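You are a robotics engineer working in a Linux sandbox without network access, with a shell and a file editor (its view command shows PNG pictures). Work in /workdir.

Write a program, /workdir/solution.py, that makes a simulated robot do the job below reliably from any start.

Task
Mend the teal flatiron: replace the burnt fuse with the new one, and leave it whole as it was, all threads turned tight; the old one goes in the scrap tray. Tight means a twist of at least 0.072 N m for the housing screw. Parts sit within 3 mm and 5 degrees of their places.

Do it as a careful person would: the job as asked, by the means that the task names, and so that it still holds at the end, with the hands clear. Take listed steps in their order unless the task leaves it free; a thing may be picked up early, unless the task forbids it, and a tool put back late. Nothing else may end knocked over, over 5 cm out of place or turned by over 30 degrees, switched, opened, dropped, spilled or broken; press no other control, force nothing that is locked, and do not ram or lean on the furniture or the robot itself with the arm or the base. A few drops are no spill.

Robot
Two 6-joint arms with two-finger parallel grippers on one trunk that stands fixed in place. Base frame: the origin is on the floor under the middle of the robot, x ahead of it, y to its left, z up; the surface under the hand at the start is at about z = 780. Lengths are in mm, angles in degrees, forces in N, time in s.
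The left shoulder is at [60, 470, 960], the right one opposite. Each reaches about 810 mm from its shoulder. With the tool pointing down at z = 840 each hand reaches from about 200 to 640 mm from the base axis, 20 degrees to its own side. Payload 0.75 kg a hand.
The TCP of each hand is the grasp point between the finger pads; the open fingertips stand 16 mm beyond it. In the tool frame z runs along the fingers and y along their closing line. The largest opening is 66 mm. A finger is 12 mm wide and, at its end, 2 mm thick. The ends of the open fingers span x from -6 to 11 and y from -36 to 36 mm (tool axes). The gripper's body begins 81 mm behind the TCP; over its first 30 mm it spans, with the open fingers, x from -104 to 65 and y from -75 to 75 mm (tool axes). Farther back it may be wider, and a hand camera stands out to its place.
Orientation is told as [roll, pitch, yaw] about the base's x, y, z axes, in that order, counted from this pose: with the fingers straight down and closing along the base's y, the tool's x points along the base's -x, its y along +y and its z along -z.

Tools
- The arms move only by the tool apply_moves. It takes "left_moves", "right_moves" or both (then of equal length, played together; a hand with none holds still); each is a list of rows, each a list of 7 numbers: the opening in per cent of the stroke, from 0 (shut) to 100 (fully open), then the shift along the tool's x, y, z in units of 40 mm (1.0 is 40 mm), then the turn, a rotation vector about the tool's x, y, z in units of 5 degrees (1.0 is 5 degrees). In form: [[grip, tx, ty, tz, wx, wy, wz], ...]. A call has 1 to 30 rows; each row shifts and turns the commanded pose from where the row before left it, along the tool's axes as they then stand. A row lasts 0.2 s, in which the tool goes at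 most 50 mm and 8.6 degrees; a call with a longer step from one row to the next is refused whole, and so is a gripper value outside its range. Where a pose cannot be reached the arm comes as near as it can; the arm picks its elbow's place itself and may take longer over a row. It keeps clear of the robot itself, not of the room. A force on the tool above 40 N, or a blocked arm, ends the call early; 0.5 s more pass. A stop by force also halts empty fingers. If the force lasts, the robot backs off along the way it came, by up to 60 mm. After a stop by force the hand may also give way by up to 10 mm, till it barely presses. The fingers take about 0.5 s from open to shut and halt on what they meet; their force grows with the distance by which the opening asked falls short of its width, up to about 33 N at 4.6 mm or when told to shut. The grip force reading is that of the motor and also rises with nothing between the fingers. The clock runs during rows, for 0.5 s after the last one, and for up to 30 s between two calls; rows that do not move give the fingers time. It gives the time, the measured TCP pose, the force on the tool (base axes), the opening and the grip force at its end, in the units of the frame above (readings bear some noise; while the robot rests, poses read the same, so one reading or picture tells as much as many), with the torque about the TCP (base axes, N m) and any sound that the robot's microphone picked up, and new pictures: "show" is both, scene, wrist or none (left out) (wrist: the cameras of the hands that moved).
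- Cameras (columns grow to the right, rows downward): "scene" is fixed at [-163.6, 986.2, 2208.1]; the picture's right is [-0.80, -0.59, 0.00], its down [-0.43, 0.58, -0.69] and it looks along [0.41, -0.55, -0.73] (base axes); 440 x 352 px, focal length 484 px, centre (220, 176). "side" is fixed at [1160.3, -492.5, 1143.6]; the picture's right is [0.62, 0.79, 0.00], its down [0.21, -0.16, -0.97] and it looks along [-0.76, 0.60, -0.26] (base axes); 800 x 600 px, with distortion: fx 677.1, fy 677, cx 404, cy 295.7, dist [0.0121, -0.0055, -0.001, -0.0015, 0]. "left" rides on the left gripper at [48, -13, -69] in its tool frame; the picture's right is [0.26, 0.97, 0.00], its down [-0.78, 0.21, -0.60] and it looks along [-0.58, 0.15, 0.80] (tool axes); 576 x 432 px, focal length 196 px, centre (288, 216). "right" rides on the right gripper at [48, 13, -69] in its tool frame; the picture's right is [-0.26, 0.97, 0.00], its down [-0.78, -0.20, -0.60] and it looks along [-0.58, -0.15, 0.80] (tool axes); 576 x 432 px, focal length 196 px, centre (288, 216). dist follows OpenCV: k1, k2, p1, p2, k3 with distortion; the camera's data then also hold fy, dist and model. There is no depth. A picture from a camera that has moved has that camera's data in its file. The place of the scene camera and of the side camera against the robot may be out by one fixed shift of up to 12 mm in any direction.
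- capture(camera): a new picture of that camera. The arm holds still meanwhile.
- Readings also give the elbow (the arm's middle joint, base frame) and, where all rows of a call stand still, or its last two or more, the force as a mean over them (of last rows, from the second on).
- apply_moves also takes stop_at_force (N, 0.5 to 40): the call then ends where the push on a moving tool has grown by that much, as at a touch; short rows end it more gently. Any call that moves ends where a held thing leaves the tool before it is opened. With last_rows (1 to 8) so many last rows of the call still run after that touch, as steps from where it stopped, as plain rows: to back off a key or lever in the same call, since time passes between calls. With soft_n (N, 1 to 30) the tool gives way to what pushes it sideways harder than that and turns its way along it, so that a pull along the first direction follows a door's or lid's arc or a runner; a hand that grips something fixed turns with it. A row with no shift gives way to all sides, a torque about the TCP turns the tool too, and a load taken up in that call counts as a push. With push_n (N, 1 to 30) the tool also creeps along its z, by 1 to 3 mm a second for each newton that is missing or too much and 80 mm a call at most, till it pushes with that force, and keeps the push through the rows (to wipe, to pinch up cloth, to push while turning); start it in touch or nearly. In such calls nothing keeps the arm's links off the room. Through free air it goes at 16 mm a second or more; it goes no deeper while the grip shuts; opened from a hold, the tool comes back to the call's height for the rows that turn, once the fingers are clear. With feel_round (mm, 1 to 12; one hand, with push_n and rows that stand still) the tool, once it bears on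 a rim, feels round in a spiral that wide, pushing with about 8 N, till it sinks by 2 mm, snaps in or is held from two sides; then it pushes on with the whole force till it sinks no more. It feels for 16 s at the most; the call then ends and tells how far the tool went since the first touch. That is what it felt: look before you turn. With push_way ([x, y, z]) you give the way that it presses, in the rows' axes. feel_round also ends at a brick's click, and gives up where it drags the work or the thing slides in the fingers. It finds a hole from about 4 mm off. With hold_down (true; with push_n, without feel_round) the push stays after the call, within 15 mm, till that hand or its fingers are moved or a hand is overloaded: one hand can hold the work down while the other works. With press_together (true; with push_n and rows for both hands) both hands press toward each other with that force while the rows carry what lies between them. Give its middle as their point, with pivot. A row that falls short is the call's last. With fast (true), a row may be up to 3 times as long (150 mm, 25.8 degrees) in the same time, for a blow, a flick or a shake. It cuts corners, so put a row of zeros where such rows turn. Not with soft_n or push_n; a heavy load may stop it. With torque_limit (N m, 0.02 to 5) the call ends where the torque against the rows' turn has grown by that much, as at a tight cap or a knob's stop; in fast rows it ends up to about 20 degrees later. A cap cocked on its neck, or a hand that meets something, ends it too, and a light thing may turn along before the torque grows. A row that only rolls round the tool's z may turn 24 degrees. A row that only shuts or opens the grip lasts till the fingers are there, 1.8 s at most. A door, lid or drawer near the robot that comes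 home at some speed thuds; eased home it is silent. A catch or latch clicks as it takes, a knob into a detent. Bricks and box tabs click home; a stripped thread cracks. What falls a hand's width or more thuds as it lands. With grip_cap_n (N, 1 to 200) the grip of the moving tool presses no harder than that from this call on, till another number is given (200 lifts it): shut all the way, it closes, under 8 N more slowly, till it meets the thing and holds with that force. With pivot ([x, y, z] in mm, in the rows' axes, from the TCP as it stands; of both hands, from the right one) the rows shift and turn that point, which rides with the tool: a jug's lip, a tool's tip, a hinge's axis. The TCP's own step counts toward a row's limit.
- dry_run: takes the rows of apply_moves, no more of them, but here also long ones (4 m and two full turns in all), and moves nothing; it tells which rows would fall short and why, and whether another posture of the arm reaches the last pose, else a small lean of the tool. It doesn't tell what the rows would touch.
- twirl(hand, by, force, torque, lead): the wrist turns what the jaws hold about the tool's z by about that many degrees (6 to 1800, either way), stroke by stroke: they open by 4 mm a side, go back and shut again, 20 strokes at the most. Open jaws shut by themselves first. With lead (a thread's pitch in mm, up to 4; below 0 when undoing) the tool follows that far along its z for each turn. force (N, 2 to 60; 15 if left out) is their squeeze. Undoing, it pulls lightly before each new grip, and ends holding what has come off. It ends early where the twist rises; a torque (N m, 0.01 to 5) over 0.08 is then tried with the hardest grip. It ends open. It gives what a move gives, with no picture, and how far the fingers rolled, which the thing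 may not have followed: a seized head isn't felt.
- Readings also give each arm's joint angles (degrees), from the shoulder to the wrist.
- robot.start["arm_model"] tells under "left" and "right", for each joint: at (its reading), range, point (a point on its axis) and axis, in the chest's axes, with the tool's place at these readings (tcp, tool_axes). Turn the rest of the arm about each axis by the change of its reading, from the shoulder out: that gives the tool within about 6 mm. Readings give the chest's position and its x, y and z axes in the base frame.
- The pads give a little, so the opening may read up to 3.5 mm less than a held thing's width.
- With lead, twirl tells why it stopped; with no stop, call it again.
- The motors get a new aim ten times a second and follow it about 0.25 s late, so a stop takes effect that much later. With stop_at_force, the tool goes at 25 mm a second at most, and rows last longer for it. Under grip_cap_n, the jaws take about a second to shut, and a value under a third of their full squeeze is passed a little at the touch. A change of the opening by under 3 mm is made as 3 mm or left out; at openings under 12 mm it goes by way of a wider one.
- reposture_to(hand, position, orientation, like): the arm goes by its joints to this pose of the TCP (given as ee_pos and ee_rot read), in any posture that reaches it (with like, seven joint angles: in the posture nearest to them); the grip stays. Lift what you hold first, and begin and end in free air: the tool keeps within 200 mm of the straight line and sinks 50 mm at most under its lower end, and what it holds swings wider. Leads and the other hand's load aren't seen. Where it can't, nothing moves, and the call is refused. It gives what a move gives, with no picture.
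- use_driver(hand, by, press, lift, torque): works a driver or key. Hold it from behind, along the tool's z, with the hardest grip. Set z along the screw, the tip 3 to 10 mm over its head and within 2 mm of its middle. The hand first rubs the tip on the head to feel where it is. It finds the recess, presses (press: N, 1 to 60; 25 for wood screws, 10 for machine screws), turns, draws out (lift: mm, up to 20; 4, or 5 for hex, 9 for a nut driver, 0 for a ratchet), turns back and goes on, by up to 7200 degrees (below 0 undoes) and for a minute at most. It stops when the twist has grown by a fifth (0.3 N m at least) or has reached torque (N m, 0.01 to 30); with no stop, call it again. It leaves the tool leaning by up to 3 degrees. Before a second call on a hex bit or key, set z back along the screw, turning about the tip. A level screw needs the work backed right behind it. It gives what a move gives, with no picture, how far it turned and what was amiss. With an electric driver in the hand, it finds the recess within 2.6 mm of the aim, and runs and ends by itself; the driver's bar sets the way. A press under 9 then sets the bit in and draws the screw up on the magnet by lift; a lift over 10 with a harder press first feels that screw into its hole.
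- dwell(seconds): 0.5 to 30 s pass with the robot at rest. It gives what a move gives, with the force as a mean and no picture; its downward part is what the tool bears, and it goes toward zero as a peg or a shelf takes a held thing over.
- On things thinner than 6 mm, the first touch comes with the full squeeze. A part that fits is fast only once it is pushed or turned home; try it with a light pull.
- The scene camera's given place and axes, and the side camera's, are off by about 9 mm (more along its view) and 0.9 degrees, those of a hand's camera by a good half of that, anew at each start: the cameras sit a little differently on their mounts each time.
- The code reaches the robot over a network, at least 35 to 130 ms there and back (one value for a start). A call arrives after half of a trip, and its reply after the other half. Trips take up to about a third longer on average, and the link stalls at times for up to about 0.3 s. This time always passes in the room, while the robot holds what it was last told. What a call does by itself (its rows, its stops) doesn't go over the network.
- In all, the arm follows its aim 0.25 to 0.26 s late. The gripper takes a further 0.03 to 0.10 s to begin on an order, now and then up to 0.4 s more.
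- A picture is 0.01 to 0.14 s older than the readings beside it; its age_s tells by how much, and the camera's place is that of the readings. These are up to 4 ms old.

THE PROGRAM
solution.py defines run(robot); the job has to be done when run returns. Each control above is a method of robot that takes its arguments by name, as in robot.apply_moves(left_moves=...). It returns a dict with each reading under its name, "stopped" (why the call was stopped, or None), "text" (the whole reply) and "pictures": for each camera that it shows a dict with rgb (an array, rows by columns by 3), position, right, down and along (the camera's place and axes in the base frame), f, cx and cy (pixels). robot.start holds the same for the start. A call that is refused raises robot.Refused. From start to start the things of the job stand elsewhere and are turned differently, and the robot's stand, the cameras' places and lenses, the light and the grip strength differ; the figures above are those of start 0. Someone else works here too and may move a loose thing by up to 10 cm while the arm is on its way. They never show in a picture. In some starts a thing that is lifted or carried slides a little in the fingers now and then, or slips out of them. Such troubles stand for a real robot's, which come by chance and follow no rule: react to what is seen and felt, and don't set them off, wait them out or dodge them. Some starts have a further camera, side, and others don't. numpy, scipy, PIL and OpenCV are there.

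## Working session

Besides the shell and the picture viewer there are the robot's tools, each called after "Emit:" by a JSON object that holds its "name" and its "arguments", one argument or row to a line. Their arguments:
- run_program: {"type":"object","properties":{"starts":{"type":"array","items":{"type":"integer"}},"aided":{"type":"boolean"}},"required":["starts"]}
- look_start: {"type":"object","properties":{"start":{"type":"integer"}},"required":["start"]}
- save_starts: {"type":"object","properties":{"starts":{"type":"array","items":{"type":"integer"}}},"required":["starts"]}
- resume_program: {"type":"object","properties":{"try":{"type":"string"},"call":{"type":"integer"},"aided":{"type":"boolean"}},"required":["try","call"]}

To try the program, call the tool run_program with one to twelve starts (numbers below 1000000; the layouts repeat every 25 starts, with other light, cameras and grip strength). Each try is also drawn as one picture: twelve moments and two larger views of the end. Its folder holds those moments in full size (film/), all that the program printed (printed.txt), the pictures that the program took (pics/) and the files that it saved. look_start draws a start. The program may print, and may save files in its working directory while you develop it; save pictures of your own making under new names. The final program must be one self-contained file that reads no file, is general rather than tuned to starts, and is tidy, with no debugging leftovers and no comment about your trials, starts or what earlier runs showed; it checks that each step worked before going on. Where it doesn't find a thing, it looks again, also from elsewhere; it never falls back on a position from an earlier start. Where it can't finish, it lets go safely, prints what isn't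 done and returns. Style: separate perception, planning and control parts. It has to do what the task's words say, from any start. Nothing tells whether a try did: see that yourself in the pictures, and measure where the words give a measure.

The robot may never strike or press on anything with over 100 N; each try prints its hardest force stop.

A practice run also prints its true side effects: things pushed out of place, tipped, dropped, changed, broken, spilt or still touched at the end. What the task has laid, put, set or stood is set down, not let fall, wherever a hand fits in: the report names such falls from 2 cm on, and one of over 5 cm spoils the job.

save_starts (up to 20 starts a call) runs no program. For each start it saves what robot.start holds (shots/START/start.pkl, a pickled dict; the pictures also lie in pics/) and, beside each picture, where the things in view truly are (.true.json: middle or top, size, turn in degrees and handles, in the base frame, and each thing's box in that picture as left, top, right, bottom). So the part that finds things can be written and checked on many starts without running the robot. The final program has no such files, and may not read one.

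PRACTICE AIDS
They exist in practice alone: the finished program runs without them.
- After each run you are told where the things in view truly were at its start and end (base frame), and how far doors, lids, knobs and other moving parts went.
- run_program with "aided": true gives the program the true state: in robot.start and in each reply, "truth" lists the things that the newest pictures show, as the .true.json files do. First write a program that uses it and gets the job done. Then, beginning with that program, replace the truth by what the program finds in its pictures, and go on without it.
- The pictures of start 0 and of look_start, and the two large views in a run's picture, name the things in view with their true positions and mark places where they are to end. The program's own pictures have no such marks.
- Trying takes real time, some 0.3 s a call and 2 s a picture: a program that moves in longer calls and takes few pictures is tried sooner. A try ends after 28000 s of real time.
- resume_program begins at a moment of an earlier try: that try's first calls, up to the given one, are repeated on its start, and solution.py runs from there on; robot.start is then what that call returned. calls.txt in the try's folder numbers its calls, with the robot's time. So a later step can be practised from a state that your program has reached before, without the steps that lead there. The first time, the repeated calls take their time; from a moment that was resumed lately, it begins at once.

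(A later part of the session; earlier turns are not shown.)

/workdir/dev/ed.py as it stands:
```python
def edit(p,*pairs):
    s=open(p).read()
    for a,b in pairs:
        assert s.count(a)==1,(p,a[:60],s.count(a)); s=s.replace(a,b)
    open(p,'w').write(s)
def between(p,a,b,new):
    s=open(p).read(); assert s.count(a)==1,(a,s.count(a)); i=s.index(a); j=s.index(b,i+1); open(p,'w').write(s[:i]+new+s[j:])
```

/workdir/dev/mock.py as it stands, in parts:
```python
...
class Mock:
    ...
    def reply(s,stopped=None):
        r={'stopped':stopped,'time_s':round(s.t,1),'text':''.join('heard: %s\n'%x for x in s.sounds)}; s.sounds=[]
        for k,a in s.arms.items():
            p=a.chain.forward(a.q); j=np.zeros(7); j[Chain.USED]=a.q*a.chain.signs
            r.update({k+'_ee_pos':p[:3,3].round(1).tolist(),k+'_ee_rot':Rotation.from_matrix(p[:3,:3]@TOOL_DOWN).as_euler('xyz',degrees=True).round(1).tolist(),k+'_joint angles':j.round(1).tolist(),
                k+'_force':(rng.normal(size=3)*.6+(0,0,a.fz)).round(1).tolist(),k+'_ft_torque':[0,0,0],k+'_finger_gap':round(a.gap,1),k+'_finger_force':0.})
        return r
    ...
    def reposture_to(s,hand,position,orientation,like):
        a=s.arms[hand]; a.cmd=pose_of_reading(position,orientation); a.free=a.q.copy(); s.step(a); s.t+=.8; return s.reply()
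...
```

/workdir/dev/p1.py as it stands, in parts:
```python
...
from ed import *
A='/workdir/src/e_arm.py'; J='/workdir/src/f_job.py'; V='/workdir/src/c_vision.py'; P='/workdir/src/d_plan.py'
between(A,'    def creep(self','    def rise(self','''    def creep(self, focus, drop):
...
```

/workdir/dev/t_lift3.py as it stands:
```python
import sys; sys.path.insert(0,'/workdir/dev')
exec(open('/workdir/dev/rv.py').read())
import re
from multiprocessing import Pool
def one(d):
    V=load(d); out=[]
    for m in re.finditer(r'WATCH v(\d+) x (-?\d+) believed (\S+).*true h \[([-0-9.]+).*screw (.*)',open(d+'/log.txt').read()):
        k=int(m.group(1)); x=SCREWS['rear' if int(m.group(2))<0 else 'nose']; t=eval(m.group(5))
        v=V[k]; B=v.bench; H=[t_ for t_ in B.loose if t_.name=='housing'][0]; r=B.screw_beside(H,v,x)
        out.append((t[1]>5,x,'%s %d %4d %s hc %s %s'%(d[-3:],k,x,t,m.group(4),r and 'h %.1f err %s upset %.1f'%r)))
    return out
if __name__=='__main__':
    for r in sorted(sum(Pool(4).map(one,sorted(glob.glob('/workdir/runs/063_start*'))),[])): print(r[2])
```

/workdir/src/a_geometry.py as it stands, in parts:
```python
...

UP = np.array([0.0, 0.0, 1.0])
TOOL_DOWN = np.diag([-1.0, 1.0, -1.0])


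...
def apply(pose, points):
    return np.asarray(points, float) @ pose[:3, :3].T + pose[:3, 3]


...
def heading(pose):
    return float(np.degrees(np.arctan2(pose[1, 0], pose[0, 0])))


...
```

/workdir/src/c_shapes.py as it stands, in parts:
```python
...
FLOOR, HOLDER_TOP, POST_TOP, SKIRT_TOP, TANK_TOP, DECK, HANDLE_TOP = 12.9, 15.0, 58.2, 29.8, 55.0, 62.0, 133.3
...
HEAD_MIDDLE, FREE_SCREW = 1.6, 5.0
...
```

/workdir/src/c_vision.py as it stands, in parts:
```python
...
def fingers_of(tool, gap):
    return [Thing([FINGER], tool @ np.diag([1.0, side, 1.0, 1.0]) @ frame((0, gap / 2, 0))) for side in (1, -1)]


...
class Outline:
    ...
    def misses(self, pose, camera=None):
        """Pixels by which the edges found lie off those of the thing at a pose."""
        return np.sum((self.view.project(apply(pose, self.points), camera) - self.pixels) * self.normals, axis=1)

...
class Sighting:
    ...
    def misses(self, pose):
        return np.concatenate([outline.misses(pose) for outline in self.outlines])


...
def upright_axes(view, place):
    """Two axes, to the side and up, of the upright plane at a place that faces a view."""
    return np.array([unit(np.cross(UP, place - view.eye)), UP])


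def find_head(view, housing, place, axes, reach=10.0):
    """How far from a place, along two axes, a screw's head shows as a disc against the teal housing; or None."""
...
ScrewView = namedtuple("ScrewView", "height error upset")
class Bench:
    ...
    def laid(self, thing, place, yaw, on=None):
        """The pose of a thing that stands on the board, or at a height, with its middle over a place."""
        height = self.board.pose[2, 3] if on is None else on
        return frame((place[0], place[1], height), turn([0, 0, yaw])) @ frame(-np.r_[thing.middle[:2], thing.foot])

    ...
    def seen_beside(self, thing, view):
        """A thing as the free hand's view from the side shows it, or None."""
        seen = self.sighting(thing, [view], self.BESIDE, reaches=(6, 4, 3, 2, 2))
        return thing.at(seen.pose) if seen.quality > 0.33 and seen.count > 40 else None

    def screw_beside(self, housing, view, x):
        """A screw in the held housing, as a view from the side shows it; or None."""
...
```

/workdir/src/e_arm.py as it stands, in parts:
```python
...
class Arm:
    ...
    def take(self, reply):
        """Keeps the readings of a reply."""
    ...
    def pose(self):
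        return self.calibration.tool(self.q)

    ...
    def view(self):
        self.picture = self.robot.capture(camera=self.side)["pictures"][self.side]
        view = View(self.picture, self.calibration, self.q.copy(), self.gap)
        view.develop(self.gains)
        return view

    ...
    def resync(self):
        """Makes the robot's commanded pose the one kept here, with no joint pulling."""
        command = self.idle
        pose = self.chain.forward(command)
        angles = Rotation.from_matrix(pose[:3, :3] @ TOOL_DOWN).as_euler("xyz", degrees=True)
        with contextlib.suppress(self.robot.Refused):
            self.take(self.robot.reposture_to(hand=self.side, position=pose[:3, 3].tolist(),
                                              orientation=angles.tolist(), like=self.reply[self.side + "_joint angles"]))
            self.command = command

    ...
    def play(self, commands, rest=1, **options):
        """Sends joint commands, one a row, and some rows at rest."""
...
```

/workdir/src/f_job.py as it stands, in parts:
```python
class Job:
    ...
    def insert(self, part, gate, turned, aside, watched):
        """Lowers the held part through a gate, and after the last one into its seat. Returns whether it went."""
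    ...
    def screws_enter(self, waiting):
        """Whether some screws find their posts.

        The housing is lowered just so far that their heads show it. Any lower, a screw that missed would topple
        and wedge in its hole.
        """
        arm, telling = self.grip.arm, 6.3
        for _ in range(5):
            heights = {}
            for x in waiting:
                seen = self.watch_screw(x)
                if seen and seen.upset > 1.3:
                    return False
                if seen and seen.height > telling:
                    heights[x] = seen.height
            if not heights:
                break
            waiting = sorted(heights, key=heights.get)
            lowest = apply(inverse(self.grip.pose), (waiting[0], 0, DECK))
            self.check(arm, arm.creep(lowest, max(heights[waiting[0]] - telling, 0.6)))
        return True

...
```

```bash
cd /workdir; python3 - <<'EOF'
import sys; sys.path.insert(0,'/workdir/dev')
from ed import *
between('/workdir/src/c_vision.py','    def screw_beside(self','    def seek_fallen','''    def screw_beside(self, housing, view, x):
        """A screw in the held housing, as a view from the side shows it; or None.

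        The view says little of depth, so the housing is taken to be as far away as the iron.
        """
        seen, iron = self.seen_beside(housing, view), self.seen_beside(self.iron, view)
        if not (seen and iron):
            return None
        place, post, believed_place, believed_post = (apply(thing.pose, (x, 0, DECK))
                                                      for thing in (seen, iron, housing, self.iron))
        axes, ray = upright_axes(view, place), place - view.eye
        aside, height = axes @ (place - post - ray * ((place - post)[:2] @ ray[:2]) / (ray[:2] @ ray[:2]))
        shift = find_head(view, seen, place + UP * (HEAD_MIDDLE + max(FREE_SCREW - height, 0)), axes, 7.0)
        if shift is None:
            return None
        error = ((aside + shift[0], height) - axes @ (believed_place - believed_post)) @ axes
        return ScrewView(height, error, max(shift[1], 0) + max(abs(shift[0]) - 1, 0))

''')
EOF
python3 dev/t_lift3.py | awk '{print $1,$2,$3,$4,$5,"h",$9,$NF}' | paste - - - ; cat /tmp/mk.txt; tail -3 mock/1/log.txt
```

```text
176 90 -107 (855, 0) h 2.0 0.0	178 94 -107 (855, 0) h 3.7 1.4	180 90 -107 (855, 0) h 3.1 0.0
185 87 -107 (855, 0) h 2.8 0.2	187 102 -107 (855, 0) h 4.6 0.5	187 104 -107 (855, 0) h 2.4 0.5
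191 94 -107 (855, 0) h 2.4 0.0	192 125 -107 (855, 0) h 1.8 0.0	192 131 -107 (855, 0) h 3.8 0.0
192 138 -107 (855, 0) h 4.6 0.2	192 141 -107 (855, 0) h 4.4 0.0	192 144 -107 (855, 0) h 4.6 0.2
192 146 -107 (855, 0) h 1.8 0.0	192 148 -107 (859, 1) h 10.1 0.0	192 150 -107 (855, 0) h 2.7 0.6
197 127 -107 (855, 0) h 3.9 0.0	198 92 -107 (855, 0) h 4.4 0.5	176 91 81 (856, 2) h 4.8 0.8
177 98 81 (855, 0) h 0.4 0.2	178 95 81 (858, 2) h 6.2 0.5	180 91 81 (858, 2) h 6.5 0.8
185 88 81 (855, 0) h 0.3 0.3	187 103 81 (858, 1) h 7.0 0.5	187 105 81 (855, 0) h 2.8 0.0
187 99 81 (856, 1) h 5.2 0.0	191 95 81 (855, 0) h 2.9 0.5	192 126 81 (855, 0) h 0.2 0.0
192 132 81 (855, 0) h 0.3 0.3	192 139 81 (855, 0) h 3.5 0.0	192 142 81 (855, 0) h 4.5 0.1
192 145 81 (855, 0) h 1.3 0.0	197 128 81 (855, 0) h 1.2 0.3	198 93 81 (855, 0) h 3.7 0.5
175 101 -107 (858, 15) h 2.3 0.0	175 99 -107 (856, 34) h 1.0 2.5	176 88 -107 (857, 37) h 2.3 3.1
177 93 -107 (858, 47) h 2.4 4.2	177 95 -107 (864, 46) h 9.7 5.9	177 97 -107 (863, 54) h  None
180 88 -107 (858, 23) h 4.8 3.3	187 100 -107 (857, 30) h 3.0 2.7	187 98 -107 (858, 18) h 6.0 2.4
192 134 -107 (858, 24) h 7.2 1.2	192 136 -107 (858, 30) h 5.3 1.8	175 102 81 (858, 15) h 2.6 0.2
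192 135 81 (858, 24) h 5.4 1.5	192 149 81 (857, 24) h 2.8 0.0	
  62.1   34 >calibrate right
  73.6   37  <travel left [ 309.7  493.8 1079.9] e[-0.3  0.3 -0.1  0.1  0.   0.1] F[-0.9  0.6 -0.1] tz 0.000 gap 16.0 
  77.6   39  <travel right [ 421.5 -238.4 1039.7] e[ 0.4  0.2  0.1  0.  -0.  -0.1] F[1.2 0.7 0.4] tz 0.000 gap 66.0 
```

```bash
cd /workdir; sed -i 's/seen.upset > 1.3:/seen.upset > 1.1:/' src/f_job.py; sed -n 30,127p src/a_geometry.py; cat src/b_calib.py; cat src/c_shapes.py
```

```text
def frame(position=(0, 0, 0), rotation=None):
    pose = np.eye(4)
    pose[:3, 3] = position
    if rotation is not None:
        pose[:3, :3] = rotation
    return pose


def inverse(pose):
    return frame(-pose[:3, :3].T @ pose[:3, 3], pose[:3, :3].T)


def apply(pose, points):
    return np.asarray(points, float) @ pose[:3, :3].T + pose[:3, 3]


def shifted(pose, shift):
    return frame(shift) @ pose


def raised(pose, height):
    return shifted(pose, (0, 0, height))


def blend(a, b, share):
    """The pose that lies the given share of the way from a to b."""
    return frame(a[:3, 3] + share * (b[:3, 3] - a[:3, 3]),
                 a[:3, :3] @ turn(share * turn_of(a[:3, :3].T @ b[:3, :3])))


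def offset(a, b):
    """Shift (mm) and turn (degrees) that lead from pose a to pose b, in base axes."""
    return np.r_[b[:3, 3] - a[:3, 3], turn_of(b[:3, :3] @ a[:3, :3].T)]


def heading(pose):
    return float(np.degrees(np.arctan2(pose[1, 0], pose[0, 0])))


def wrap(angle, period=360.0):
    return (angle + period / 2) % period - period / 2


def pose_of_reading(position, roll_pitch_yaw):
    return frame(position, Rotation.from_euler("xyz", roll_pitch_yaw, degrees=True).as_matrix() @ TOOL_DOWN)


class Chain:
    """Kinematics of one arm. Joints in degrees: swing, shoulder, elbow, twist, wrist, roll."""

    USED = [0, 1, 3, 4, 5, 6]
    FLANGE = np.array([[0.0, 0.0, 1.0], [0.0, 1.0, 0.0], [-1.0, 0.0, 0.0]])

    def __init__(self, model, chest):
        points = np.array(model["point"]) + chest
        mirror = np.sign(model["axis"][0][2])
        self.signs = np.array([mirror, 1, 1, mirror, 1, mirror])
        self.shoulder = points[1]
        self.upper = np.linalg.norm(points[3] - points[1])
        self.fore = np.linalg.norm(points[5] - points[3])
        self.hand = np.linalg.norm(np.array(model["tcp"]) + chest - points[5])
        self.crank = 90 - model["at"][1] - np.degrees(np.arcsin((points[3] - points[1])[2] / self.upper))
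        limits = np.sort(np.array(model["range"])[self.USED] * self.signs[:, None], axis=1)
        self.low, self.high = limits[:, 0], limits[:, 1]

    def joints_of(self, angles):
        return np.array(angles)[self.USED] * self.signs

    def forward(self, q, jacobian=False):
        """Tool pose, and if wanted its motion (mm, degrees) for one degree of each joint."""
        swing = turn([0, 0, q[0]])
        elbow = self.shoulder + swing @ turn([0, q[1] + self.crank, 0])[:, 2] * self.upper
        fore = swing @ turn([0, q[1] + q[2] - 90, 0])
        wrist = elbow + fore[:, 0] * self.fore
        hand = fore @ turn([q[3], 0, 0]) @ turn([0, q[4], 0])
        pose = frame(wrist + hand[:, 0] * self.hand, hand @ turn([q[5], 0, 0]) @ self.FLANGE)
        if not jacobian:
            return pose
        axes = np.array([UP, swing[:, 1], swing[:, 1], fore[:, 0], hand[:, 1], hand[:, 0]])
        arms = pose[:3, 3] - np.array([self.shoulder, self.shoulder, elbow, wrist, wrist, wrist])
        return pose, np.vstack([np.radians(np.cross(axes, arms)).T, axes.T])

    def stretch(self, pose):
        """Distance of the wrist from the shoulder when the tool has this pose."""
        return np.linalg.norm(pose[:3, 3] - pose[:3, 2] * self.hand - self.shoulder)

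    def solve(self, pose):
        """Elbow-up joints for a pose; the arm is fully stretched if the pose is too far."""
        wrist = pose[:3, 3] - pose[:3, 2] * self.hand - self.shoulder
        span = np.linalg.norm(wrist)
        bend = np.arccos(np.clip((span ** 2 - self.upper ** 2 - self.fore ** 2) / (2 * self.upper * self.fore), -1, 1))
        rise = np.arcsin(wrist[2] / span) + np.arctan2(self.fore * np.sin(bend), self.upper + self.fore * np.cos(bend))
        q = np.array([np.degrees(np.arctan2(wrist[1], wrist[0])), 90 - np.degrees(rise) - self.crank,
                      np.degrees(bend) + self.crank, 0, 0, 0])
        rest = (turn([0, 0, q[0]]) @ turn([0, q[1] + q[2] - 90, 0])).T @ pose[:3, :3] @ self.FLANGE.T
        q[3:] = np.degrees([np.arctan2(rest[1, 0], -rest[2, 0]), np.arccos(np.clip(rest[0, 0], -1, 1)),
                            np.arctan2(rest[0, 1], rest[0, 2])])
        return q


class Calibration:
    """Maps an arm's joint readings to the true poses of its tool and camera.

    Values: joint offsets (6), sag of four joints under gravity (4), shift (3) and tilt (2) of the
    arm's foot, shift (3) and turn (3) of the camera on its mount.
    """

    SPREAD = np.array([2.0] * 3 + [2.5] * 3 + [0.4] * 4 + [7.0] * 3 + [0.7] * 2 + [4.0] * 3 + [0.4] * 3)

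    def __init__(self, chain, mount):
        self.chain = chain
        self.mount = mount
        self.values = np.zeros(len(self.SPREAD))

    def _errors(self, q, values):
        errors = values[:6].copy()
        errors[1:5] += values[6:10] * self.chain.forward(q, True)[1][2, 1:5] / np.radians(500.0)
        return errors

    def _foot(self, values):
        pivot = self.chain.shoulder
        return frame(pivot + values[10:13], turn([values[13], values[14], 0])) @ frame(-pivot)

    def camera_in_tool(self, values=None):
        values = self.values if values is None else values
        return frame(values[15:18], turn(values[18:21])) @ self.mount

    def tool(self, q, values=None):
        values = self.values if values is None else values
        return self._foot(values) @ self.chain.forward(q + self._errors(q, values))

    def camera(self, q, values=None):
        return self.tool(q, values) @ self.camera_in_tool(values)

    def stretch(self, pose):
        return self.chain.stretch(inverse(self._foot(self.values)) @ pose)

    def joints(self, pose):
        """The joint readings at which the tool truly has this pose."""
        true = self.chain.solve(inverse(self._foot(self.values)) @ pose)
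        return true - self._errors(true - self.values[:6], self.values)


class Solid:
    """A convex piece of a thing. A crisp one is measured by its outline, and by its creases if they show."""

    def __init__(self, colour, *corners, crisp=True, creases=True):
        self.colour, self.crisp, self.creases = colour, crisp, creases
        self.corners = np.vstack(corners)
        self.middle = (self.corners.min(0) + self.corners.max(0)) / 2
        self.radius = np.linalg.norm(self.corners - self.middle, axis=1).max()
        self.hull = ConvexHull(self.corners)
        self.planes = np.unique(self.hull.equations.round(5), axis=0)

    def edges(self, spacing):
        """Points along the edges, the edges' directions there and the planes of the two faces that meet."""
        hull = self.hull
        face, slot = np.nonzero(hull.neighbors > np.arange(len(hull.neighbors))[:, None])
        sides = hull.equations[np.c_[face, hull.neighbors[face, slot]]]
        first, second = (self.corners[hull.simplices[face, (slot + k) % 3]] for k in (1, 2))
        lengths = np.linalg.norm(second - first, axis=1)
        bent = np.sum(sides[:, 0, :3] * sides[:, 1, :3], axis=1) < 0.99999
        counts = np.maximum(lengths / spacing, 1).astype(int) * (bent & (lengths > 0.6))
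        edge = np.repeat(np.arange(len(face)), counts)
        share = (np.arange(len(edge)) - (np.cumsum(counts) - counts)[edge] + 0.5) / counts[edge]
        return first[edge] + (second - first)[edge] * share[:, None], unit(second - first)[edge], sides[edge]


class Shape:
    """A rigid part made of solids, with points along its edges to measure it by and to keep clear of."""

    def __init__(self, *solids):
        self.solids = solids
        self.corners = np.vstack([solid.corners for solid in solids])
        edges = [solid.edges(2.5) for solid in solids]
        points, self.tangents, self.sides = (np.vstack(each) for each in zip(*edges))
        counts = [len(each[0]) for each in edges]
        self.points, self.crisp = points, np.repeat([solid.crisp for solid in solids], counts)
        self.sharp = (np.repeat([solid.creases for solid in solids], counts)
                      & (np.sum(self.sides[:, 0, :3] * self.sides[:, 1, :3], axis=1) < 0.45))
        self.low, self.high = self.corners.min(0), self.corners.max(0)
        self.skin = points[np.unique(points // 6, axis=0, return_index=True)[1]]


PAINT = 0.1


def box(xs, ys, zs):
    ys = ys if np.ndim(ys) else (-ys, ys)
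    return np.array(list(itertools.product(xs, ys, zs)), float)


def rod(x, y, radius, zs):
    angles = np.linspace(0, 2 * np.pi, 16, endpoint=False)
    return np.vstack([np.c_[x + radius * np.cos(angles), y + radius * np.sin(angles), np.full(16, z)] for z in zs])


def mark(x, y, radius, z):
    return rod(x, y, radius, (z, z + PAINT))


def layer(xs, widths, zs, between=(0, 1), inner=None):
    """Corners of a boat-shaped layer, from its half widths at even steps along x."""
    shares = np.linspace(*between, 15 if between == (0, 1) else 6)
    x = xs[0] + shares * (xs[1] - xs[0])
    y = CubicSpline(np.linspace(0, 1, len(widths)), widths)(shares)
    other = -y if inner is None else np.full(len(y), inner)
    return np.vstack([np.c_[x, side, np.full(len(x), z)] for z in zs for side in (y, other)])


def rounded(xs, half_width, radius, zs):
    return np.vstack([rod(x, y, radius, zs) for x in (xs[0] + radius, xs[1] - radius)
                      for y in (radius - half_width, half_width - radius)])


def mirrored(corners):
    return corners * (1, -1, 1)


WOOD, TEAL, WHITE, RED = (165, 153, 125), (50, 135, 135), (215, 208, 198), (185, 65, 62)
BLACK, BLUE, STEEL, BRASS = (60, 62, 72), (165, 190, 195), (150, 148, 143), (150, 120, 45)
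DARK, SOOT, PINK = (36, 36, 36), (55, 45, 38), (185, 105, 90)

# All parts of the iron are given where they sit in it: x toward its nose, z up from the job board.
SCREWS = {"rear": -107.9, "nose": 81.3}
NEEDLE_X, FUSE_X = 54.1, -70.8
FLOOR, HOLDER_TOP, POST_TOP, SKIRT_TOP, TANK_TOP, DECK, HANDLE_TOP = 12.9, 15.0, 58.2, 29.8, 55.0, 62.0, 133.3
BOX_TOP = 43.9
HEAD_MIDDLE, FREE_SCREW = 1.6, 5.0

BOARD = Shape(Solid(WOOD, box((-403.1, 377.2), (-219.9, 100.0), (-11.4, 0))))


def holder_walls(inner=(6.3, 18.3), outer=(8.5, 20.3)):
    for side in (1, -1):
        yield box((FUSE_X + side * inner[0], FUSE_X + side * outer[0]), outer[1], (FLOOR, HOLDER_TOP))
        yield box((FUSE_X - outer[0], FUSE_X + outer[0]), (side * inner[1], side * outer[1]), (FLOOR, HOLDER_TOP))


def fuse_piece(ys):
    half = 6.2
    return box((FUSE_X - half, FUSE_X + half), ys, (FLOOR, 23.9))


SOLEPLATE = Shape(
    Solid(STEEL, layer((-113.3, 111.5), (47.4, 51.7, 51.1, 44.3, 28.4, 3.5), (0, 6.8)), creases=False),
    Solid(STEEL, layer((-108.0, 98.0), (40.0, 45.0, 44.5, 39.0, 25.0, 2.0), (0, FLOOR)), crisp=False),
    Solid(PINK, box((6.9,), 35.6, (FLOOR, FLOOR + PAINT)), box((69.9,), 13.9, (FLOOR, FLOOR + PAINT))),
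    Solid(BRASS, rod(NEEDLE_X, 0, 7.1, (FLOOR, 18.5))),
    *(Solid(BRASS, mark(-95.9, side * 28.5, 3.4, 19.0)) for side in (1, -1)),
    *(Solid(BRASS, wall, creases=False) for wall in holder_walls()),
    *(Solid(STEEL, rod(x, 0, 4.9, (FLOOR, POST_TOP)), creases=False) for x in SCREWS.values()),
    *(Solid(DARK, mark(x, 0, 2.8, POST_TOP)) for x in SCREWS.values()),
    Solid(DARK, box((-140.7, -123.6), 29.8, (7.0, 19.7)), creases=False),
    Solid(STEEL, box((-134.0, -131.9), 12.0, (19, 38.0))))

FUSE_END, FUSE_CAP = 18.1, 12.5
BURNT_FUSE = Shape(Solid(SOOT, fuse_piece(FUSE_END), creases=False))
NEW_FUSE = Shape(
    Solid(WHITE, fuse_piece(FUSE_CAP)),
    *(Solid(BRASS, fuse_piece((side * FUSE_CAP, side * FUSE_END)), creases=False) for side in (1, -1)))

SKIRT = Shape(
    Solid(BLACK, layer((-123.6, 124.9), (54.9, 60.2, 60.0, 51.9, 33.4, 3.6), (SKIRT_TOP,)),
          layer((-123.4, 125.2), (55.0, 59.8, 59.9, 51.5, 32.5, 3.3), (6.2,))),
    Solid(BLACK, box((-42.8, 7.2), 14.0, (SKIRT_TOP,)), box((-43.5, 5.2), 12.1, (BOX_TOP,))),
    Solid(DARK, mark(-8.0, 0, 7.0, BOX_TOP)),
    Solid(DARK, box((-34.0, -26.0), 7.0, (BOX_TOP, BOX_TOP + PAINT))),
    Solid(DARK, mark(NEEDLE_X, 0, 4.4, SKIRT_TOP)))


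def tank_layer(between, inner=None):
    return layer((-95.6, 68.8), (47.2, 49.4, 49.1, 45.5, 37.3, 24.3), (SKIRT_TOP, TANK_TOP), between, inner)


TANK_OPENING, TANK_SLOT = (31.4 / 100, 62.9 / 100), 15.0
TANK = Shape(
    Solid(BLUE, tank_layer((0, TANK_OPENING[0]))),
    Solid(BLUE, tank_layer((TANK_OPENING[1], 1))),
    Solid(BLUE, tank_layer(TANK_OPENING, TANK_SLOT)),
    Solid(BLUE, mirrored(tank_layer(TANK_OPENING, TANK_SLOT))),
    Solid(RED, rod(NEEDLE_X, 0, 7.9, (TANK_TOP, TANK_TOP + 1))),
    Solid(BLACK, mark(NEEDLE_X, 0, 4, TANK_TOP + 1), crisp=False))

HOUSING = Shape(
    Solid(TEAL, layer((-122.5, 122.4), (53.2, 58.6, 58.4, 50.6, 32.7, 3.8), (29.5,)),
          layer((-119.5, 118.5), (49.8, 55.0, 54.6, 46.9, 29.3, 2.1), (59.3,)),
          layer((-115.4, 111.0), (44.3, 49.6, 51.7, 43.8, 24.9, 0.1), (DECK,))),
    Solid(TEAL, rounded((-91, 38), 42, 16, (61,)), rounded((-90, 36), 37, 18, (75,)), crisp=False),
    Solid(WHITE, rounded((-89, 34), 34, 20, (76,)), rounded((-88, 26), 16, 11, (113,)), crisp=False),
    Solid(TEAL, rounded((-88, 26), 16, 11, (113,)), rounded((-87, 24), 13, 10, (123,)), crisp=False),
    Solid(TEAL, rounded((-88.1, -40), 14.1, 6.8, (122.7,)), rod(10.2, 0, 14.4, (122.8,)),
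          rounded((-87.7, -40), 14.6, 9.4, (125.9,)), rod(6.2, 0, 14.8, (126.0,)),
          rounded((-85.7, -40), 13.8, 10.7, (130.0,)), rod(1.7, 0, 13.9, (130.6,)),
          rounded((-76.3, -40), 10.0, 7.4, (133.4,)), rod(0.1, 0, 9.9, (133.2,)), creases=False))

HANDLE = Shape(*HOUSING.solids[1:])
SCREW_HOLES = Shape(*(Solid(DARK, mark(x, 0, 3.0, DECK)) for x in SCREWS.values()))

KNOB_RADIUS = 10.9
NEEDLE = Shape(Solid(RED, rod(NEEDLE_X, 0, KNOB_RADIUS, (61.4, 80.8)), rod(NEEDLE_X, 0, 9.1, (81.7,))))

LOOSE_NEEDLE = Shape(Solid(RED, rod(NEEDLE_X, 0, 3, (16, DECK)), crisp=False),
                     Solid(RED, rod(NEEDLE_X, 0, 12, (DECK, 88)), crisp=False))

HEEL_FACES = -140.4, -126.4
HEEL = Shape(
    Solid(WHITE, box(HEEL_FACES, 42.6, (18.8,)), box(HEEL_FACES, 44.8, (26.4,)), box(HEEL_FACES, 44.5, (42.9,)),
          box(HEEL_FACES, 35.4, (95.8,)), box(HEEL_FACES, 30.1, (102.3,)), box(HEEL_FACES, 22.9, (104.3,))),
    Solid(WHITE, box((-130, -93.3), 29.9, (62.4, 70.9))),
    Solid(DARK, mark(85.0, 0, 8.0, HEEL_FACES[0] - PAINT)[:, ::-1]))

HEADS = {end: Shape(Solid(STEEL, rod(x, 0, 3.9, (DECK, 65.2)), creases=False))
         for end, x in SCREWS.items()}

TRAY_FLOOR, TRAY_RIM = 4.0, rounded((-48.8, 48.8), 38.6, 6.1, (0, 20.6))
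TRAY = Shape(Solid(RED, rounded((-48.8, 48.8), 38.6, 6.1, (0, TRAY_FLOOR)), creases=False),
             *(Solid(RED, TRAY_RIM[side * TRAY_RIM[:, axis] > inner], creases=False)
               for side in (1, -1) for axis, inner in enumerate((44.7, 34.5))))

# The finger on the tool's +y side when the hand is shut.
FINGER_WAIST = box((-14.3, 15.9), (3.6, 17.7), (-20,))
FINGER = Shape(
    Solid(DARK, box((-1.5, 8.4), (0.2, 1.9), (16.7,)), FINGER_WAIST, creases=False),
    Solid(DARK, FINGER_WAIST, box((-20, 21), (1, 26), (-36,)), box((-28, 28), (1, 29), (-58, -78)), crisp=False))
PALM = Shape(Solid(DARK, box((-104, 65), 80, (-76, -210))), Solid(DARK, box((38, 62), 30, (-61, -76))))

# Room that one hand leaves round the other.
OTHER_HAND = Shape(Solid(DARK, box((-12, 19), 12, (20,)), box((-44, 44), 45, (-60,))),
                   Solid(DARK, box((-122, 83), 98, (-56, -230))))

# Room that the hands stay out of without looking: behind the board, close over it while travelling, and the robot.
TRUNK = Shape(Solid(DARK, box((-200, -100), 50, (840, 1400))))
BACKDROP = Shape(Solid(DARK, box((-500, 500), (-400, -245), (-12, 260))))
ODDS_AND_ENDS = Shape(Solid(DARK, box((-500, 500), (-400, 200), (-12, 24))))
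```

```bash
cd /workdir; sed -n 1,302p src/c_vision.py; sed -n '/^class BoardMap/,/^class Bench/p' src/c_vision.py
```

```text
EDGE_TRUST = 0.5
UNSEEN = 0.12


def tone(rgb):
    return np.log(np.asarray(rgb, np.float32) + 10)


def likeness(tones, wanted):
    """How well colours agree, from 0 to 1. Light and shade count less than hue."""
    gap = tones - wanted
    level = gap.mean(-1)
    allowed = 0.07 + 0.3 * np.linalg.norm(wanted - wanted.mean(-1, keepdims=True), axis=-1)
    hue = np.sum((gap - level[..., None]) ** 2, axis=-1) / allowed ** 2
    return 1 / (1 + hue + (level / 0.45) ** 2)


class Thing:
    """Shapes that move as one, and where they are."""

    def __init__(self, shapes, pose, name=""):
        self.shapes, self.pose, self.name = list(shapes), pose, name
        self.askew = False

    @property
    def solids(self):
        return [solid for shape in self.shapes for solid in shape.solids]

    @property
    def corners(self):
        return np.vstack([shape.corners for shape in self.shapes])

    @property
    def middle(self):
        corners = self.corners
        return (corners.min(0) + corners.max(0)) / 2

    @property
    def foot(self):
        """The height, in its own frame, of what it stands on."""
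        return self.shapes[0].corners[:, 2].min()

    @property
    def place(self):
        return apply(self.pose, self.middle)

    @property
    def size(self):
        return np.linalg.norm(np.ptp(self.corners, axis=0))

    @property
    def fewest_edges(self):
        """How many edge points have to be in view to tell it from something else."""
        return 0.4 * self.size

    @property
    def headings(self):
        """The turns at which to try it in a search: half a circle if both its ends look alike."""
        return range(0, 180 if self.shapes[0] in (NEW_FUSE, BURNT_FUSE, TRAY) else 360, 12)

    def at(self, pose):
        return Thing(self.shapes, pose)


def fingers_of(tool, gap):
    return [Thing([FINGER], tool @ np.diag([1.0, side, 1.0, 1.0]) @ frame((0, gap / 2, 0))) for side in (1, -1)]


def cast(origin, rays, things):
    """Follows unit rays to what they hit first: its distance, its colour, the light on it, the thing's index."""
    count = len(rays)
    depth, colour, light, owner = np.full(count, np.inf), np.zeros((count, 3)), np.ones(count), np.full(count, -1)
    for index, thing in enumerate(things):
        eye, ways = apply(inverse(thing.pose), origin), rays @ thing.pose[:3, :3]
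        for solid in thing.solids:
            toward = solid.middle - eye
            near = np.flatnonzero(toward @ toward - (ways @ toward) ** 2 < solid.radius ** 2)
            slope = ways[near] @ solid.planes[:, :3].T
            reach = -(solid.planes[:, :3] @ eye + solid.planes[:, 3]) / np.where(slope == 0, 1e-12, slope)
            entries = np.where(slope < 0, reach, -np.inf)
            entry = entries.max(1)
            hit = (entry > 0) & (entry < np.where(slope >= 0, reach, np.inf).min(1)) & (entry < depth[near])
            near = near[hit]
            depth[near], colour[near], owner[near] = entry[hit], solid.colour, index
            light[near] = 0.7 + 0.3 * solid.planes[entries[hit].argmax(1), :3] @ thing.pose[2, :3]
    return depth, colour, light, owner


class View:
    """What a hand's camera sees at given joint readings and opening."""

    def __init__(self, picture, calibration, q, gap):
        self.rgb = picture["rgb"]
        self.f, self.centre = picture["f"], np.array([picture["cx"], picture["cy"]])
        self.size = np.array(self.rgb.shape[1::-1])
        self.calibration, self.q, self.gap = calibration, q, gap
        self.refresh()

    def refresh(self):
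        self.camera, self.tool = self.calibration.camera(self.q), self.calibration.tool(self.q)
        self.eye = self.camera[:3, 3]
        self.fingers = fingers_of(self.tool, self.gap)

    def project(self, points, camera=None):
        camera = self.camera if camera is None else camera
        local = (points - camera[:3, 3]) @ camera[:3, :3]
        return local[..., :2] / np.maximum(local[..., 2:], 1e-3) * self.f + self.centre

    def rays(self, pixels):
        return unit(np.c_[(pixels - self.centre) / self.f, np.ones(len(pixels))]) @ self.camera[:3, :3].T

    def inside(self, pixels, margin=4):
        return ((pixels > margin) & (pixels < self.size - margin)).all(-1)

    def colours(self, pixels):
        grid = (pixels - 0.5).astype(np.float32).reshape(len(pixels), -1, 2)
        found = cv2.remap(self.rgb, grid, None, cv2.INTER_LINEAR, borderMode=cv2.BORDER_REPLICATE)
        return found.reshape(*pixels.shape[:-1], 3)

    def pixel_grid(self, step):
        return np.mgrid[step / 2:self.size[0]:step, step / 2:self.size[1]:step].reshape(2, -1).T

    def develop(self, gains):
        """Smooths the grain and applies colour gains."""
        self.rgb = cv2.GaussianBlur(self.rgb.astype(np.float32), (0, 0), 0.6) * np.float32(gains)

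    def balance(self, board, others):
        """Takes the camera's colour cast and exposure out, going by the bare board. Returns the gains."""
        pixels = self.pixel_grid(10)
        bare = cast(self.eye, self.rays(pixels), [board] + others + self.fingers)[3] == 0
        if bare.sum() >= 25:
            gains = np.array(WOOD) / np.maximum(np.median(self.colours(pixels[bare]), axis=0), 1)
            if np.ptp(np.log(gains)) < 0.45 and abs(np.log(gains.mean())) < 0.8:
                self.rgb = self.rgb * np.float32(gains)
                return gains
        return np.ones(3)


class Outline:
    """The edge points of a thing that a view should show, and where it does show them."""

    def __init__(self, view, thing, others):
        self.view = view
        eye = np.r_[apply(inverse(thing.pose), view.eye), 1]
        facing = np.vstack([shape.sides @ eye for shape in thing.shapes]) > 0
        sharp = np.concatenate([shape.sharp for shape in thing.shapes])
        crisp = np.concatenate([shape.crisp for shape in thing.shapes])
        index = np.flatnonzero(crisp & ((facing[:, 0] != facing[:, 1]) | (facing.all(1) & sharp)))
        points = np.vstack([shape.points for shape in thing.shapes])[index]
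        tangents = np.vstack([shape.tangents for shape in thing.shapes])[index]
        places = apply(thing.pose, points)
        pixels = view.project(places)
        along = view.project(apply(thing.pose, points + 0.1 * tangents)) - pixels
        normals = unit(along)[:, ::-1] * (1, -1)
        distance = np.linalg.norm(places - view.eye, axis=1)
        keep = np.flatnonzero(view.inside(pixels) & (np.linalg.norm(along, axis=1) * distance > 0.03 * view.f))
        scene = [thing] + others
        keep = keep[cast(view.eye, view.rays(pixels[keep]), scene)[0] > distance[keep] - 0.8]
        keep = keep[np.unique(np.c_[pixels[keep] // 3, np.abs(normals[keep, 0]) > 0.7], axis=0, return_index=True)[1]]
        probes = (pixels[keep, None] + normals[keep, None] * np.array([[-1.5], [1.5], [-4], [4]])).reshape(-1, 2)
        depth, colour, light, owner = cast(view.eye, view.rays(probes), scene)
        hidden = ((owner > 0) & (depth < np.repeat(distance[keep], 4) - 3)).reshape(-1, 4).any(1)
        known, wanted = (owner >= 0).reshape(-1, 4), tone(colour * light[:, None]).reshape(-1, 4, 3)
        clear = ~hidden & (np.linalg.norm(wanted[:, 0] - wanted[:, 1], axis=1) > 0.15)
        keep, known, wanted = keep[clear], known[clear], wanted[clear]
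        self.points, self.normals, self.pixels = points[keep], normals[keep], pixels[keep]
        self.known, self.wanted = known[:, :2], wanted[:, :2]
        crowded = (np.linalg.norm(wanted[:, :2] - wanted[:, 2:], axis=2) > 0.5).any(1)
        self.worth = np.where(crowded, 0.35, 1.0)
        self.weights = np.zeros(len(keep))

    def search(self, reach):
        """Looks across each edge, so many pixels either way, for a step between the colours that belong there."""
        if not len(self.points):
            return self
        steps = np.arange(-reach - 3, reach + 4)
        line = self.pixels[:, None] + self.normals[:, None] * steps[:, None]
        along = self.normals[:, None, ::-1] * (1, -1)
        profile = sum(self.view.colours(line + along * k) for k in (-1, 0, 1)) / 3
        slope = np.linalg.norm(profile[:, 2:] - profile[:, :-2], axis=2)[:, 1:-1]
        before, at, after = slope[:, :-2], slope[:, 1:-1], slope[:, 2:]
        tones = tone(profile)
        sides = tones[:, 1:-5], tones[:, 5:-1]
        change = sides[1] - sides[0]
        strength = np.linalg.norm(change, axis=2)
        score = np.minimum(strength / 0.25, 1) * (strength > 0.06) * (at >= before) * (at > after)
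        for k in (0, 1):
            fits = likeness(sides[k], self.wanted[:, None, k])
            score *= np.where(self.known[:, k, None], 0.2 + 0.8 * fits, 0.7) ** 0.7
        agreement = np.sum(unit(change) * unit(self.wanted[:, 1] - self.wanted[:, 0])[:, None], axis=2)
        score *= np.where(self.known.all(1)[:, None], np.clip(0.55 + 0.6 * agreement, 0.15, 1), 1)
        best = np.arange(len(score)), (score * np.sqrt(at) * np.exp(-(steps[3:-3] / (reach + 1)) ** 2)).argmax(1)
        fine = 0.5 * (after[best] - before[best]) / np.maximum(2 * at[best] - before[best] - after[best], 1e-3)
        self.pixels = self.pixels + self.normals * (steps[3:-3][best[1]] + np.clip(fine, -0.5, 0.5))[:, None]
        self.weights = np.minimum(score[best] / 0.35, 1) * self.worth
        return self

    def misses(self, pose, camera=None):
        """Pixels by which the edges found lie off those of the thing at a pose."""
        return np.sum((self.view.project(apply(pose, self.points), camera) - self.pixels) * self.normals, axis=1)

    def doubt(self, thing, spread):
        """How unsure the thing's pose would remain if all these edges were found."""
        covariance = robust_fit(lambda change: self.misses(moved(thing.pose, thing.middle, change)),
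                                self.worth, np.zeros(6), np.array(spread, float), 1, rounds=1)[1]
        return np.sqrt(np.diag(covariance))


def robust_fit(misses, weights, values, spread, scale, rounds=3):
    """Values, expected within their spread of zero, that make most of the misses small; and their covariance."""
    now = misses(values)
    jacobian = np.column_stack([(misses(values + step) - now) / 0.01 for step in np.diag(spread) * 0.01])
    for _ in range(rounds):
        trust = weights / (1 + (now / scale) ** 2) ** 2 * EDGE_TRUST
        system = jacobian.T @ (jacobian * trust[:, None]) + np.eye(len(values))
        values = values - spread * np.linalg.solve(system, jacobian.T @ (now * trust) + values / spread)
        now = misses(values)
    return values, np.linalg.inv(system) * np.outer(spread, spread)


def moved(pose, pivot, change):
    """A pose after a shift and a turn about a pivot, all in its own axes."""
    return pose @ frame(pivot + change[:3], turn(change[3:])) @ frame(-pivot)


class Sighting:
    """A thing's pose as fitted to its edges in some views, and how well they bear it out."""

    def __init__(self, views, thing, others, spread, reaches=(8, 5, 3, 2), pivot=None):
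        pivot = thing.middle if pivot is None else pivot
        change, self.pose = np.zeros(6), thing.pose
        for reach in reaches:
            self.outlines = [Outline(view, thing.at(self.pose), others + view.fingers).search(reach) for view in views]
            weights = np.concatenate([outline.weights for outline in self.outlines])
            change, covariance = robust_fit(lambda c: self.misses(moved(thing.pose, pivot, c)), weights, change,
                                            np.array(spread, float), 0.6 * reach)
            self.pose = moved(thing.pose, pivot, change)
        self.count = len(weights)
        worth = sum(outline.worth.sum() for outline in self.outlines)
        self.quality = float(np.sum(weights * (np.abs(self.misses(self.pose)) < 1.2)) / (worth + 4))
        self.doubt = np.sqrt(np.diag(covariance))

    @property
    def borne_out(self):
        return self.quality > 0.5 or self.quality > 0.38 and self.count > 200

    def misses(self, pose):
        return np.concatenate([outline.misses(pose) for outline in self.outlines])


def patches(eye, thing, board):
    """Spots on a thing and on the board round it, as seen from a point, and their colours."""
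    middle, radius = thing.place, thing.size * 0.6
    across = np.linalg.svd((middle - eye)[None])[2][1:]
    rays = unit(middle - eye + np.mgrid[-1:1:26j, -1:1:26j].reshape(2, -1).T @ across * radius)
    depth, colour, _, owner = cast(eye, rays, [thing])
    own = owner == 0
    round_it = ndimage.binary_dilation(own.reshape(26, 26), iterations=2).ravel() & ~own & (rays[:, 2] < -0.1)
    depth[round_it], colour[round_it] = (board.pose[2, 3] - eye[2]) / rays[round_it, 2], WOOD
    used = own | round_it
    return eye + rays[used] * depth[used, None], colour[used]


def candidates(views, thing, board, screens, radius, turns, count=4):
    """The poses within a radius and a set of turns at which a thing's colours fit the views best."""
    size, middle = thing.size, thing.place
    step = np.clip(size / 20, 3, 10)
    axis = np.arange(-(radius // step), radius // step + 1) * step
    shifts = np.stack(np.meshgrid(axis, axis, [0], indexing="ij"), -1).reshape(-1, 3)
    poses = [frame(middle, turn([0, 0, angle])) @ frame(-middle) @ thing.pose for angle in turns]
    scores = np.zeros((len(poses), len(shifts)))
    for view in views:
        covered = cast(view.eye, view.rays(view.pixel_grid(4)), screens + view.fingers)[3] >= 0
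        shown = np.kron(~covered.reshape(view.size // 4).T, np.ones((4, 4), bool))
        tones = tone(view.rgb)
        fits = {colour: likeness(tones, tone(np.array(colour) * 0.9)) ** 2
                for colour in {solid.colour for solid in thing.solids} | {WOOD}}
        maps = {colour: np.float32(np.where(shown, fit / (sum(fits.values()) + 0.06), UNSEEN))
                for colour, fit in fits.items()}
        moves = np.float32(shifts @ view.camera[:3, :3])[:, None]
        for score, pose in zip(scores, poses):
            places, colours = patches(view.eye, thing.at(pose), board)
            kinds, kind, counts = np.unique(colours, axis=0, return_inverse=True, return_counts=True)
            for index, colour in enumerate(map(tuple, kinds)):
                local = np.float32(apply(inverse(view.camera), places[kind.ravel() == index])) + moves
                pixels = local[..., :2] / np.maximum(local[..., 2:], 1) * np.float32(view.f) + np.float32(view.centre)
                found = np.concatenate([cv2.remap(maps[colour], part, None, cv2.INTER_NEAREST, borderValue=UNSEEN)
                                        for part in np.array_split(pixels, len(pixels) // 30000 + 1)])
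                score += np.log(found.mean(1) + 0.02) * np.sqrt(counts[index]) / np.sqrt(counts).sum()
    scores = np.exp(scores / len(views))
    found = []
    for _ in range(count):
        k, i = np.unravel_index(scores.argmax(), scores.shape)
        if scores[k, i] > 1.5 * UNSEEN:
            found.append((scores[k, i], shifted(poses[k], shifts[i])))
        scores[np.ix_(np.abs(wrap(np.array(turns) - turns[k])) < 35,
                      np.linalg.norm(shifts - shifts[i], axis=1) < size / 4)] = -1
    return found


class BoardMap:
    """Which cells of the job board were last seen bare."""

    CELL = 5.0

    def __init__(self, board):
        self.board = board
        low, high = board.corners.min(0), board.corners.max(0)
        grid = np.mgrid[low[0] + 2:high[0]:self.CELL, low[1] + 2:high[1]:self.CELL, 0:1]
        self.cells = np.moveaxis(grid, 0, -1)[:, :, 0]
        self.bare = np.zeros(self.cells.shape[:2], bool)
        self.steepness = np.zeros(self.bare.shape)

    def update(self, view, things):
        """Takes in a view, except where one from more straight above has told already, or a thing's shade lies."""
        places = apply(self.board.pose, self.cells)
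        rays = unit(places - view.eye)
        seen = view.inside(view.project(places)) & (np.linalg.norm(places - view.eye, axis=2) < 620)
        seen[seen] = cast(view.eye, rays[seen], things + view.fingers)[3] < 0
        steepness = -rays[..., 2]
        seen = ndimage.binary_erosion(seen, iterations=2, border_value=1)
        seen &= steepness > np.clip(self.steepness, 0.4, 0.8)
        for thing in things:
            seen &= ~(self.bare & self.covered(thing, 0.12 * thing.size + 5))
        spots = places[:, :, None] + box((-2, 0, 2), (-2, 0, 2), (0,))
        gap = tone(view.colours(view.project(spots))) - tone(WOOD)
        levels = gap.mean(-1)
        level, hue = levels.mean(-1), np.linalg.norm((gap - levels[..., None]).mean(-2), axis=-1)
        bare = (hue < 0.085) & (level > -0.8) & (level < 0.2) & ((hue < 0.05) | (np.ptp(levels, axis=-1) < 0.2))
        self.bare[seen], self.steepness[seen] = bare[seen], steepness[seen]
        blots = ndimage.label(~self.bare, np.ones((3, 3)))[0]
        self.bare |= np.bincount(blots.ravel())[blots] < 6
        self.bare = np.pad(self.bare[2:-2, 2:-2], 2, mode="edge")

    def covered(self, thing, margin):
        """The cells under a thing, and those within a margin of it."""
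        corners = apply(inverse(self.board.pose) @ thing.pose, thing.corners)[:, :2]
        sides = ConvexHull(corners).equations
        return (self.cells[..., :2] @ sides[:, :2].T + sides[:, 2]).max(-1) < margin


# A screw in the held housing: how high the housing is over its seat there, by what shift the screw lies off from
# where it was believed, and how far its head stands from where it could be if its tip were free.
ScrewView = namedtuple("ScrewView", "height error upset")


class Bench:
```

```bash
cd /workdir; python3 - <<'EOF'
import sys; sys.path.insert(0,'/workdir/dev')
from ed import *
def head(p,text):
    s=open(p).read(); open(p,'w').write(text+s.lstrip('\n'))
def banner(t): return '# '+'='*118+'\n# '+t+'\n# '+'='*118+'\n'
S='/workdir/src/'
head(S+'a_geometry.py','''"""Mends the teal flatiron: takes it apart, swaps the burnt fuse for the new one and puts it together again.

Perception fits models of the parts to the edges in the hand cameras' pictures, and learns each arm's errors from
them. Planning chooses arms, grips, free spots and clear ways. Control moves the soft arms in true poses and carries
out the steps of the job, each of which is checked, and tried again if it did not work.

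Lengths are in mm, angles in degrees and forces in N. A pose is a 4 x 4 matrix, in the base frame if nothing else
is said.
"""

''')
edit(S+'a_geometry.py',('UP = np.array([0.0, 0.0, 1.0])\n','\n'+banner('Geometry')+'\nUP = np.array([0.0, 0.0, 1.0])\n'))
head(S+'c_shapes.py','\n\n'+banner('Models of the things')+'\n\n')
head(S+'c_vision.py','\n\n'+banner('Perception')+'\n')
head(S+'d_plan.py','\n\n'+banner('Planning')+'\n')
head(S+'e_arm.py','\n\n'+banner('Control')+'\n\n')
EOF
cat src/*.py > /tmp/all.py; awk 'length>120{print FILENAME": "FNR": "$0}' src/*.py; python3 -m pyflakes /tmp/all.py 2>&1 | head; python3 - <<'EOF'
import re,ast
s=open('/tmp/all.py').read(); t=ast.parse(s); names=set()
for n in ast.walk(t):
    if isinstance(n,(ast.FunctionDef,ast.ClassDef)): names.add(n.name)
    elif isinstance(n,ast.Name) and isinstance(n.ctx,ast.Store): names.add(n.id)
    elif isinstance(n,ast.Attribute) and isinstance(n.ctx,ast.Store): names.add(n.attr)
    elif isinstance(n,ast.arg): names.add(n.arg)
print([n for n in names if len(re.findall(r'\b'+n+r'\b',s))<2])
EOF
tail -n 2 mock/1/log.txt mock/10/log.txt | cut -c1-150
```

```text
src/c_vision.py: 362:             + [outline.misses(fingers_of(np.eye(4), outline.view.gap)[k].pose, mount) for outline, k in finger_outlines])
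src/c_vision.py: 519:                 tilts = [(0, 0, 0, side * angle * x, side * angle * y, 0) for side in (1, -1) for x, y in ((1, 0), (0, 0.6))]
src/d_plan.py: 359:         for spot, lean, aside, roll in itertools.product(part.anchors, (25, 38, 50, 62), (0, 35, -35), (0, 90, -90, 180)):
src/d_plan.py: 440:                 padded = np.pad(cells.astype(np.float32), np.c_[centre, free.shape - centre - 1], constant_values=beyond)
src/e_arm.py: 92:                                               orientation=angles.tolist(), like=self.reply[self.side + "_joint angles"]))
src/e_arm.py: 190:             stopped = self.play(np.linspace(self.command, command, int(abs(command - self.command).max() / 0.4) + 2)[1:])
src/f_job.py: 458:         goals = [self.bench.laid(fuse, self.tray.place, heading(self.tray.pose) + yaw, floor) for yaw in range(0, 360, 30)]
python3.13: No module named pyflakes
[]
==> mock/1/log.txt <==
 138.5   70 >search new fuse [ 449.7 -222.5  795.5] 170
 144.6   72  <travel right [ 449.3 -242.4 1035.6] e[-0.3  0.1  0.1  0.   0.1 -0.1] F[ 0.4 -1.6 -0.2] tz 0.000 gap 66.0 

==> mock/10/log.txt <==
 133.4   70  <travel right [ 426.2 -173.2 1033.9] e[ 0.2  0.1  0.6 -0.  -0.1  0. ] F[-0.  -0.3 -0.2] tz 0.000 gap 66.0 
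 133.4   71  VIEW 20 right 
```

```bash
cd /workdir; python3 - <<'EOF'
import sys; sys.path.insert(0,'/workdir/dev')
from ed import *
S='/workdir/src/'
edit(S+'c_vision.py',('''            + [outline.misses(fingers_of(np.eye(4), outline.view.gap)[k].pose, mount) for outline, k in finger_outlines])''',
'''            + [outline.misses(fingers_of(np.eye(4), outline.view.gap)[k].pose, mount)
               for outline, k in finger_outlines])'''),
('''                tilts = [(0, 0, 0, side * angle * x, side * angle * y, 0) for side in (1, -1) for x, y in ((1, 0), (0, 0.6))]
''','''                tilts = [(0, 0, 0, x * angle, y * angle, 0) for x, y in ((1, 0), (0, 0.6), (-1, 0), (0, -0.6))]
'''))
edit(S+'d_plan.py',('''        for spot, lean, aside, roll in itertools.product(part.anchors, (25, 38, 50, 62), (0, 35, -35), (0, 90, -90, 180)):
''','''        for spot, lean, aside, roll in itertools.product(part.anchors, (25, 38, 50, 62), (0, 35, -35),
                                                         (0, 90, -90, 180)):
'''),('''                padded = np.pad(cells.astype(np.float32), np.c_[centre, free.shape - centre - 1], constant_values=beyond)
''','''                padded = np.pad(np.float32(cells), np.c_[centre, free.shape - centre - 1], constant_values=beyond)
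'''))
edit(S+'e_arm.py',('''            self.take(self.robot.reposture_to(hand=self.side, position=pose[:3, 3].tolist(),
                                              orientation=angles.tolist(), like=self.reply[self.side + "_joint angles"]))
''','''            self.take(self.robot.reposture_to(hand=self.side, position=pose[:3, 3].tolist(), orientation=angles,
                                              like=self.reply[self.side + "_joint angles"]))
'''),('''as_euler("xyz", degrees=True)
        with contextlib''','''as_euler("xyz", degrees=True).tolist()
        with contextlib'''),
('''            stopped = self.play(np.linspace(self.command, command, int(abs(command - self.command).max() / 0.4) + 2)[1:])
''','''            count = int(np.abs(command - self.command).max() / 0.4) + 1
            stopped = self.play(np.linspace(self.command, command, count + 1)[1:])
'''))
edit(S+'f_job.py',('''        goals = [self.bench.laid(fuse, self.tray.place, heading(self.tray.pose) + yaw, floor) for yaw in range(0, 360, 30)]
''','''        yaws = heading(self.tray.pose) + np.arange(0, 360, 30)
        goals = [self.bench.laid(fuse, self.tray.place, yaw, floor) for yaw in yaws]
'''))
EOF
awk 'length>120{print FILENAME": "FNR": "$0}' src/*.py; python3 -c "
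import numpy as np; print(np.float32(np.zeros((2,2),bool)).shape)"; sleep 420; tail -n 1 mock/1/log.txt mock/10/log.txt | cut -c1-150; grep -h "==" mock/1/log.txt | tail -3; cat /tmp/mk.txt
```

```text
(2, 2)
==> mock/1/log.txt <==
1706.0 1009 MOCK end {'heel rest': True, 'housing': True, 'tank': True, 'skirt': True, 'burnt fuse': False, 'new fuse': True, 'needle': True} {'rear':

==> mock/10/log.txt <==
1658.0  986 MOCK end {'heel rest': True, 'housing': True, 'tank': True, 'skirt': True, 'burnt fuse': False, 'new fuse': True, 'needle': True} {'rear':
1610.9  941 == push the needle home wall 420
1636.8  956 == put the heel rest on wall 423
1706.0 1009 == end wall 431
--- 1
1706.0 1009 == end wall 431
1706.0 1009 MOCK end {'heel rest', 'housing', 'tank', 'skirt', 'burnt fuse': False, 'new fuse', 'needle'} {'rear': (-13.0), 'nose': (-12.958184416057197)} needle True old fus
--- 10
 756.5  424    MOCK overlap hand 3.0 load -2.5 at [354.7  11.3 890. ]
1658.0  986 == end wall 443
1658.0  986 MOCK end {'heel rest', 'housing', 'tank', 'skirt', 'burnt fuse': False, 'new fuse', 'needle'} {'rear': (-13.0), 'nose': (-12.960853060391653)} needle True old fus
```

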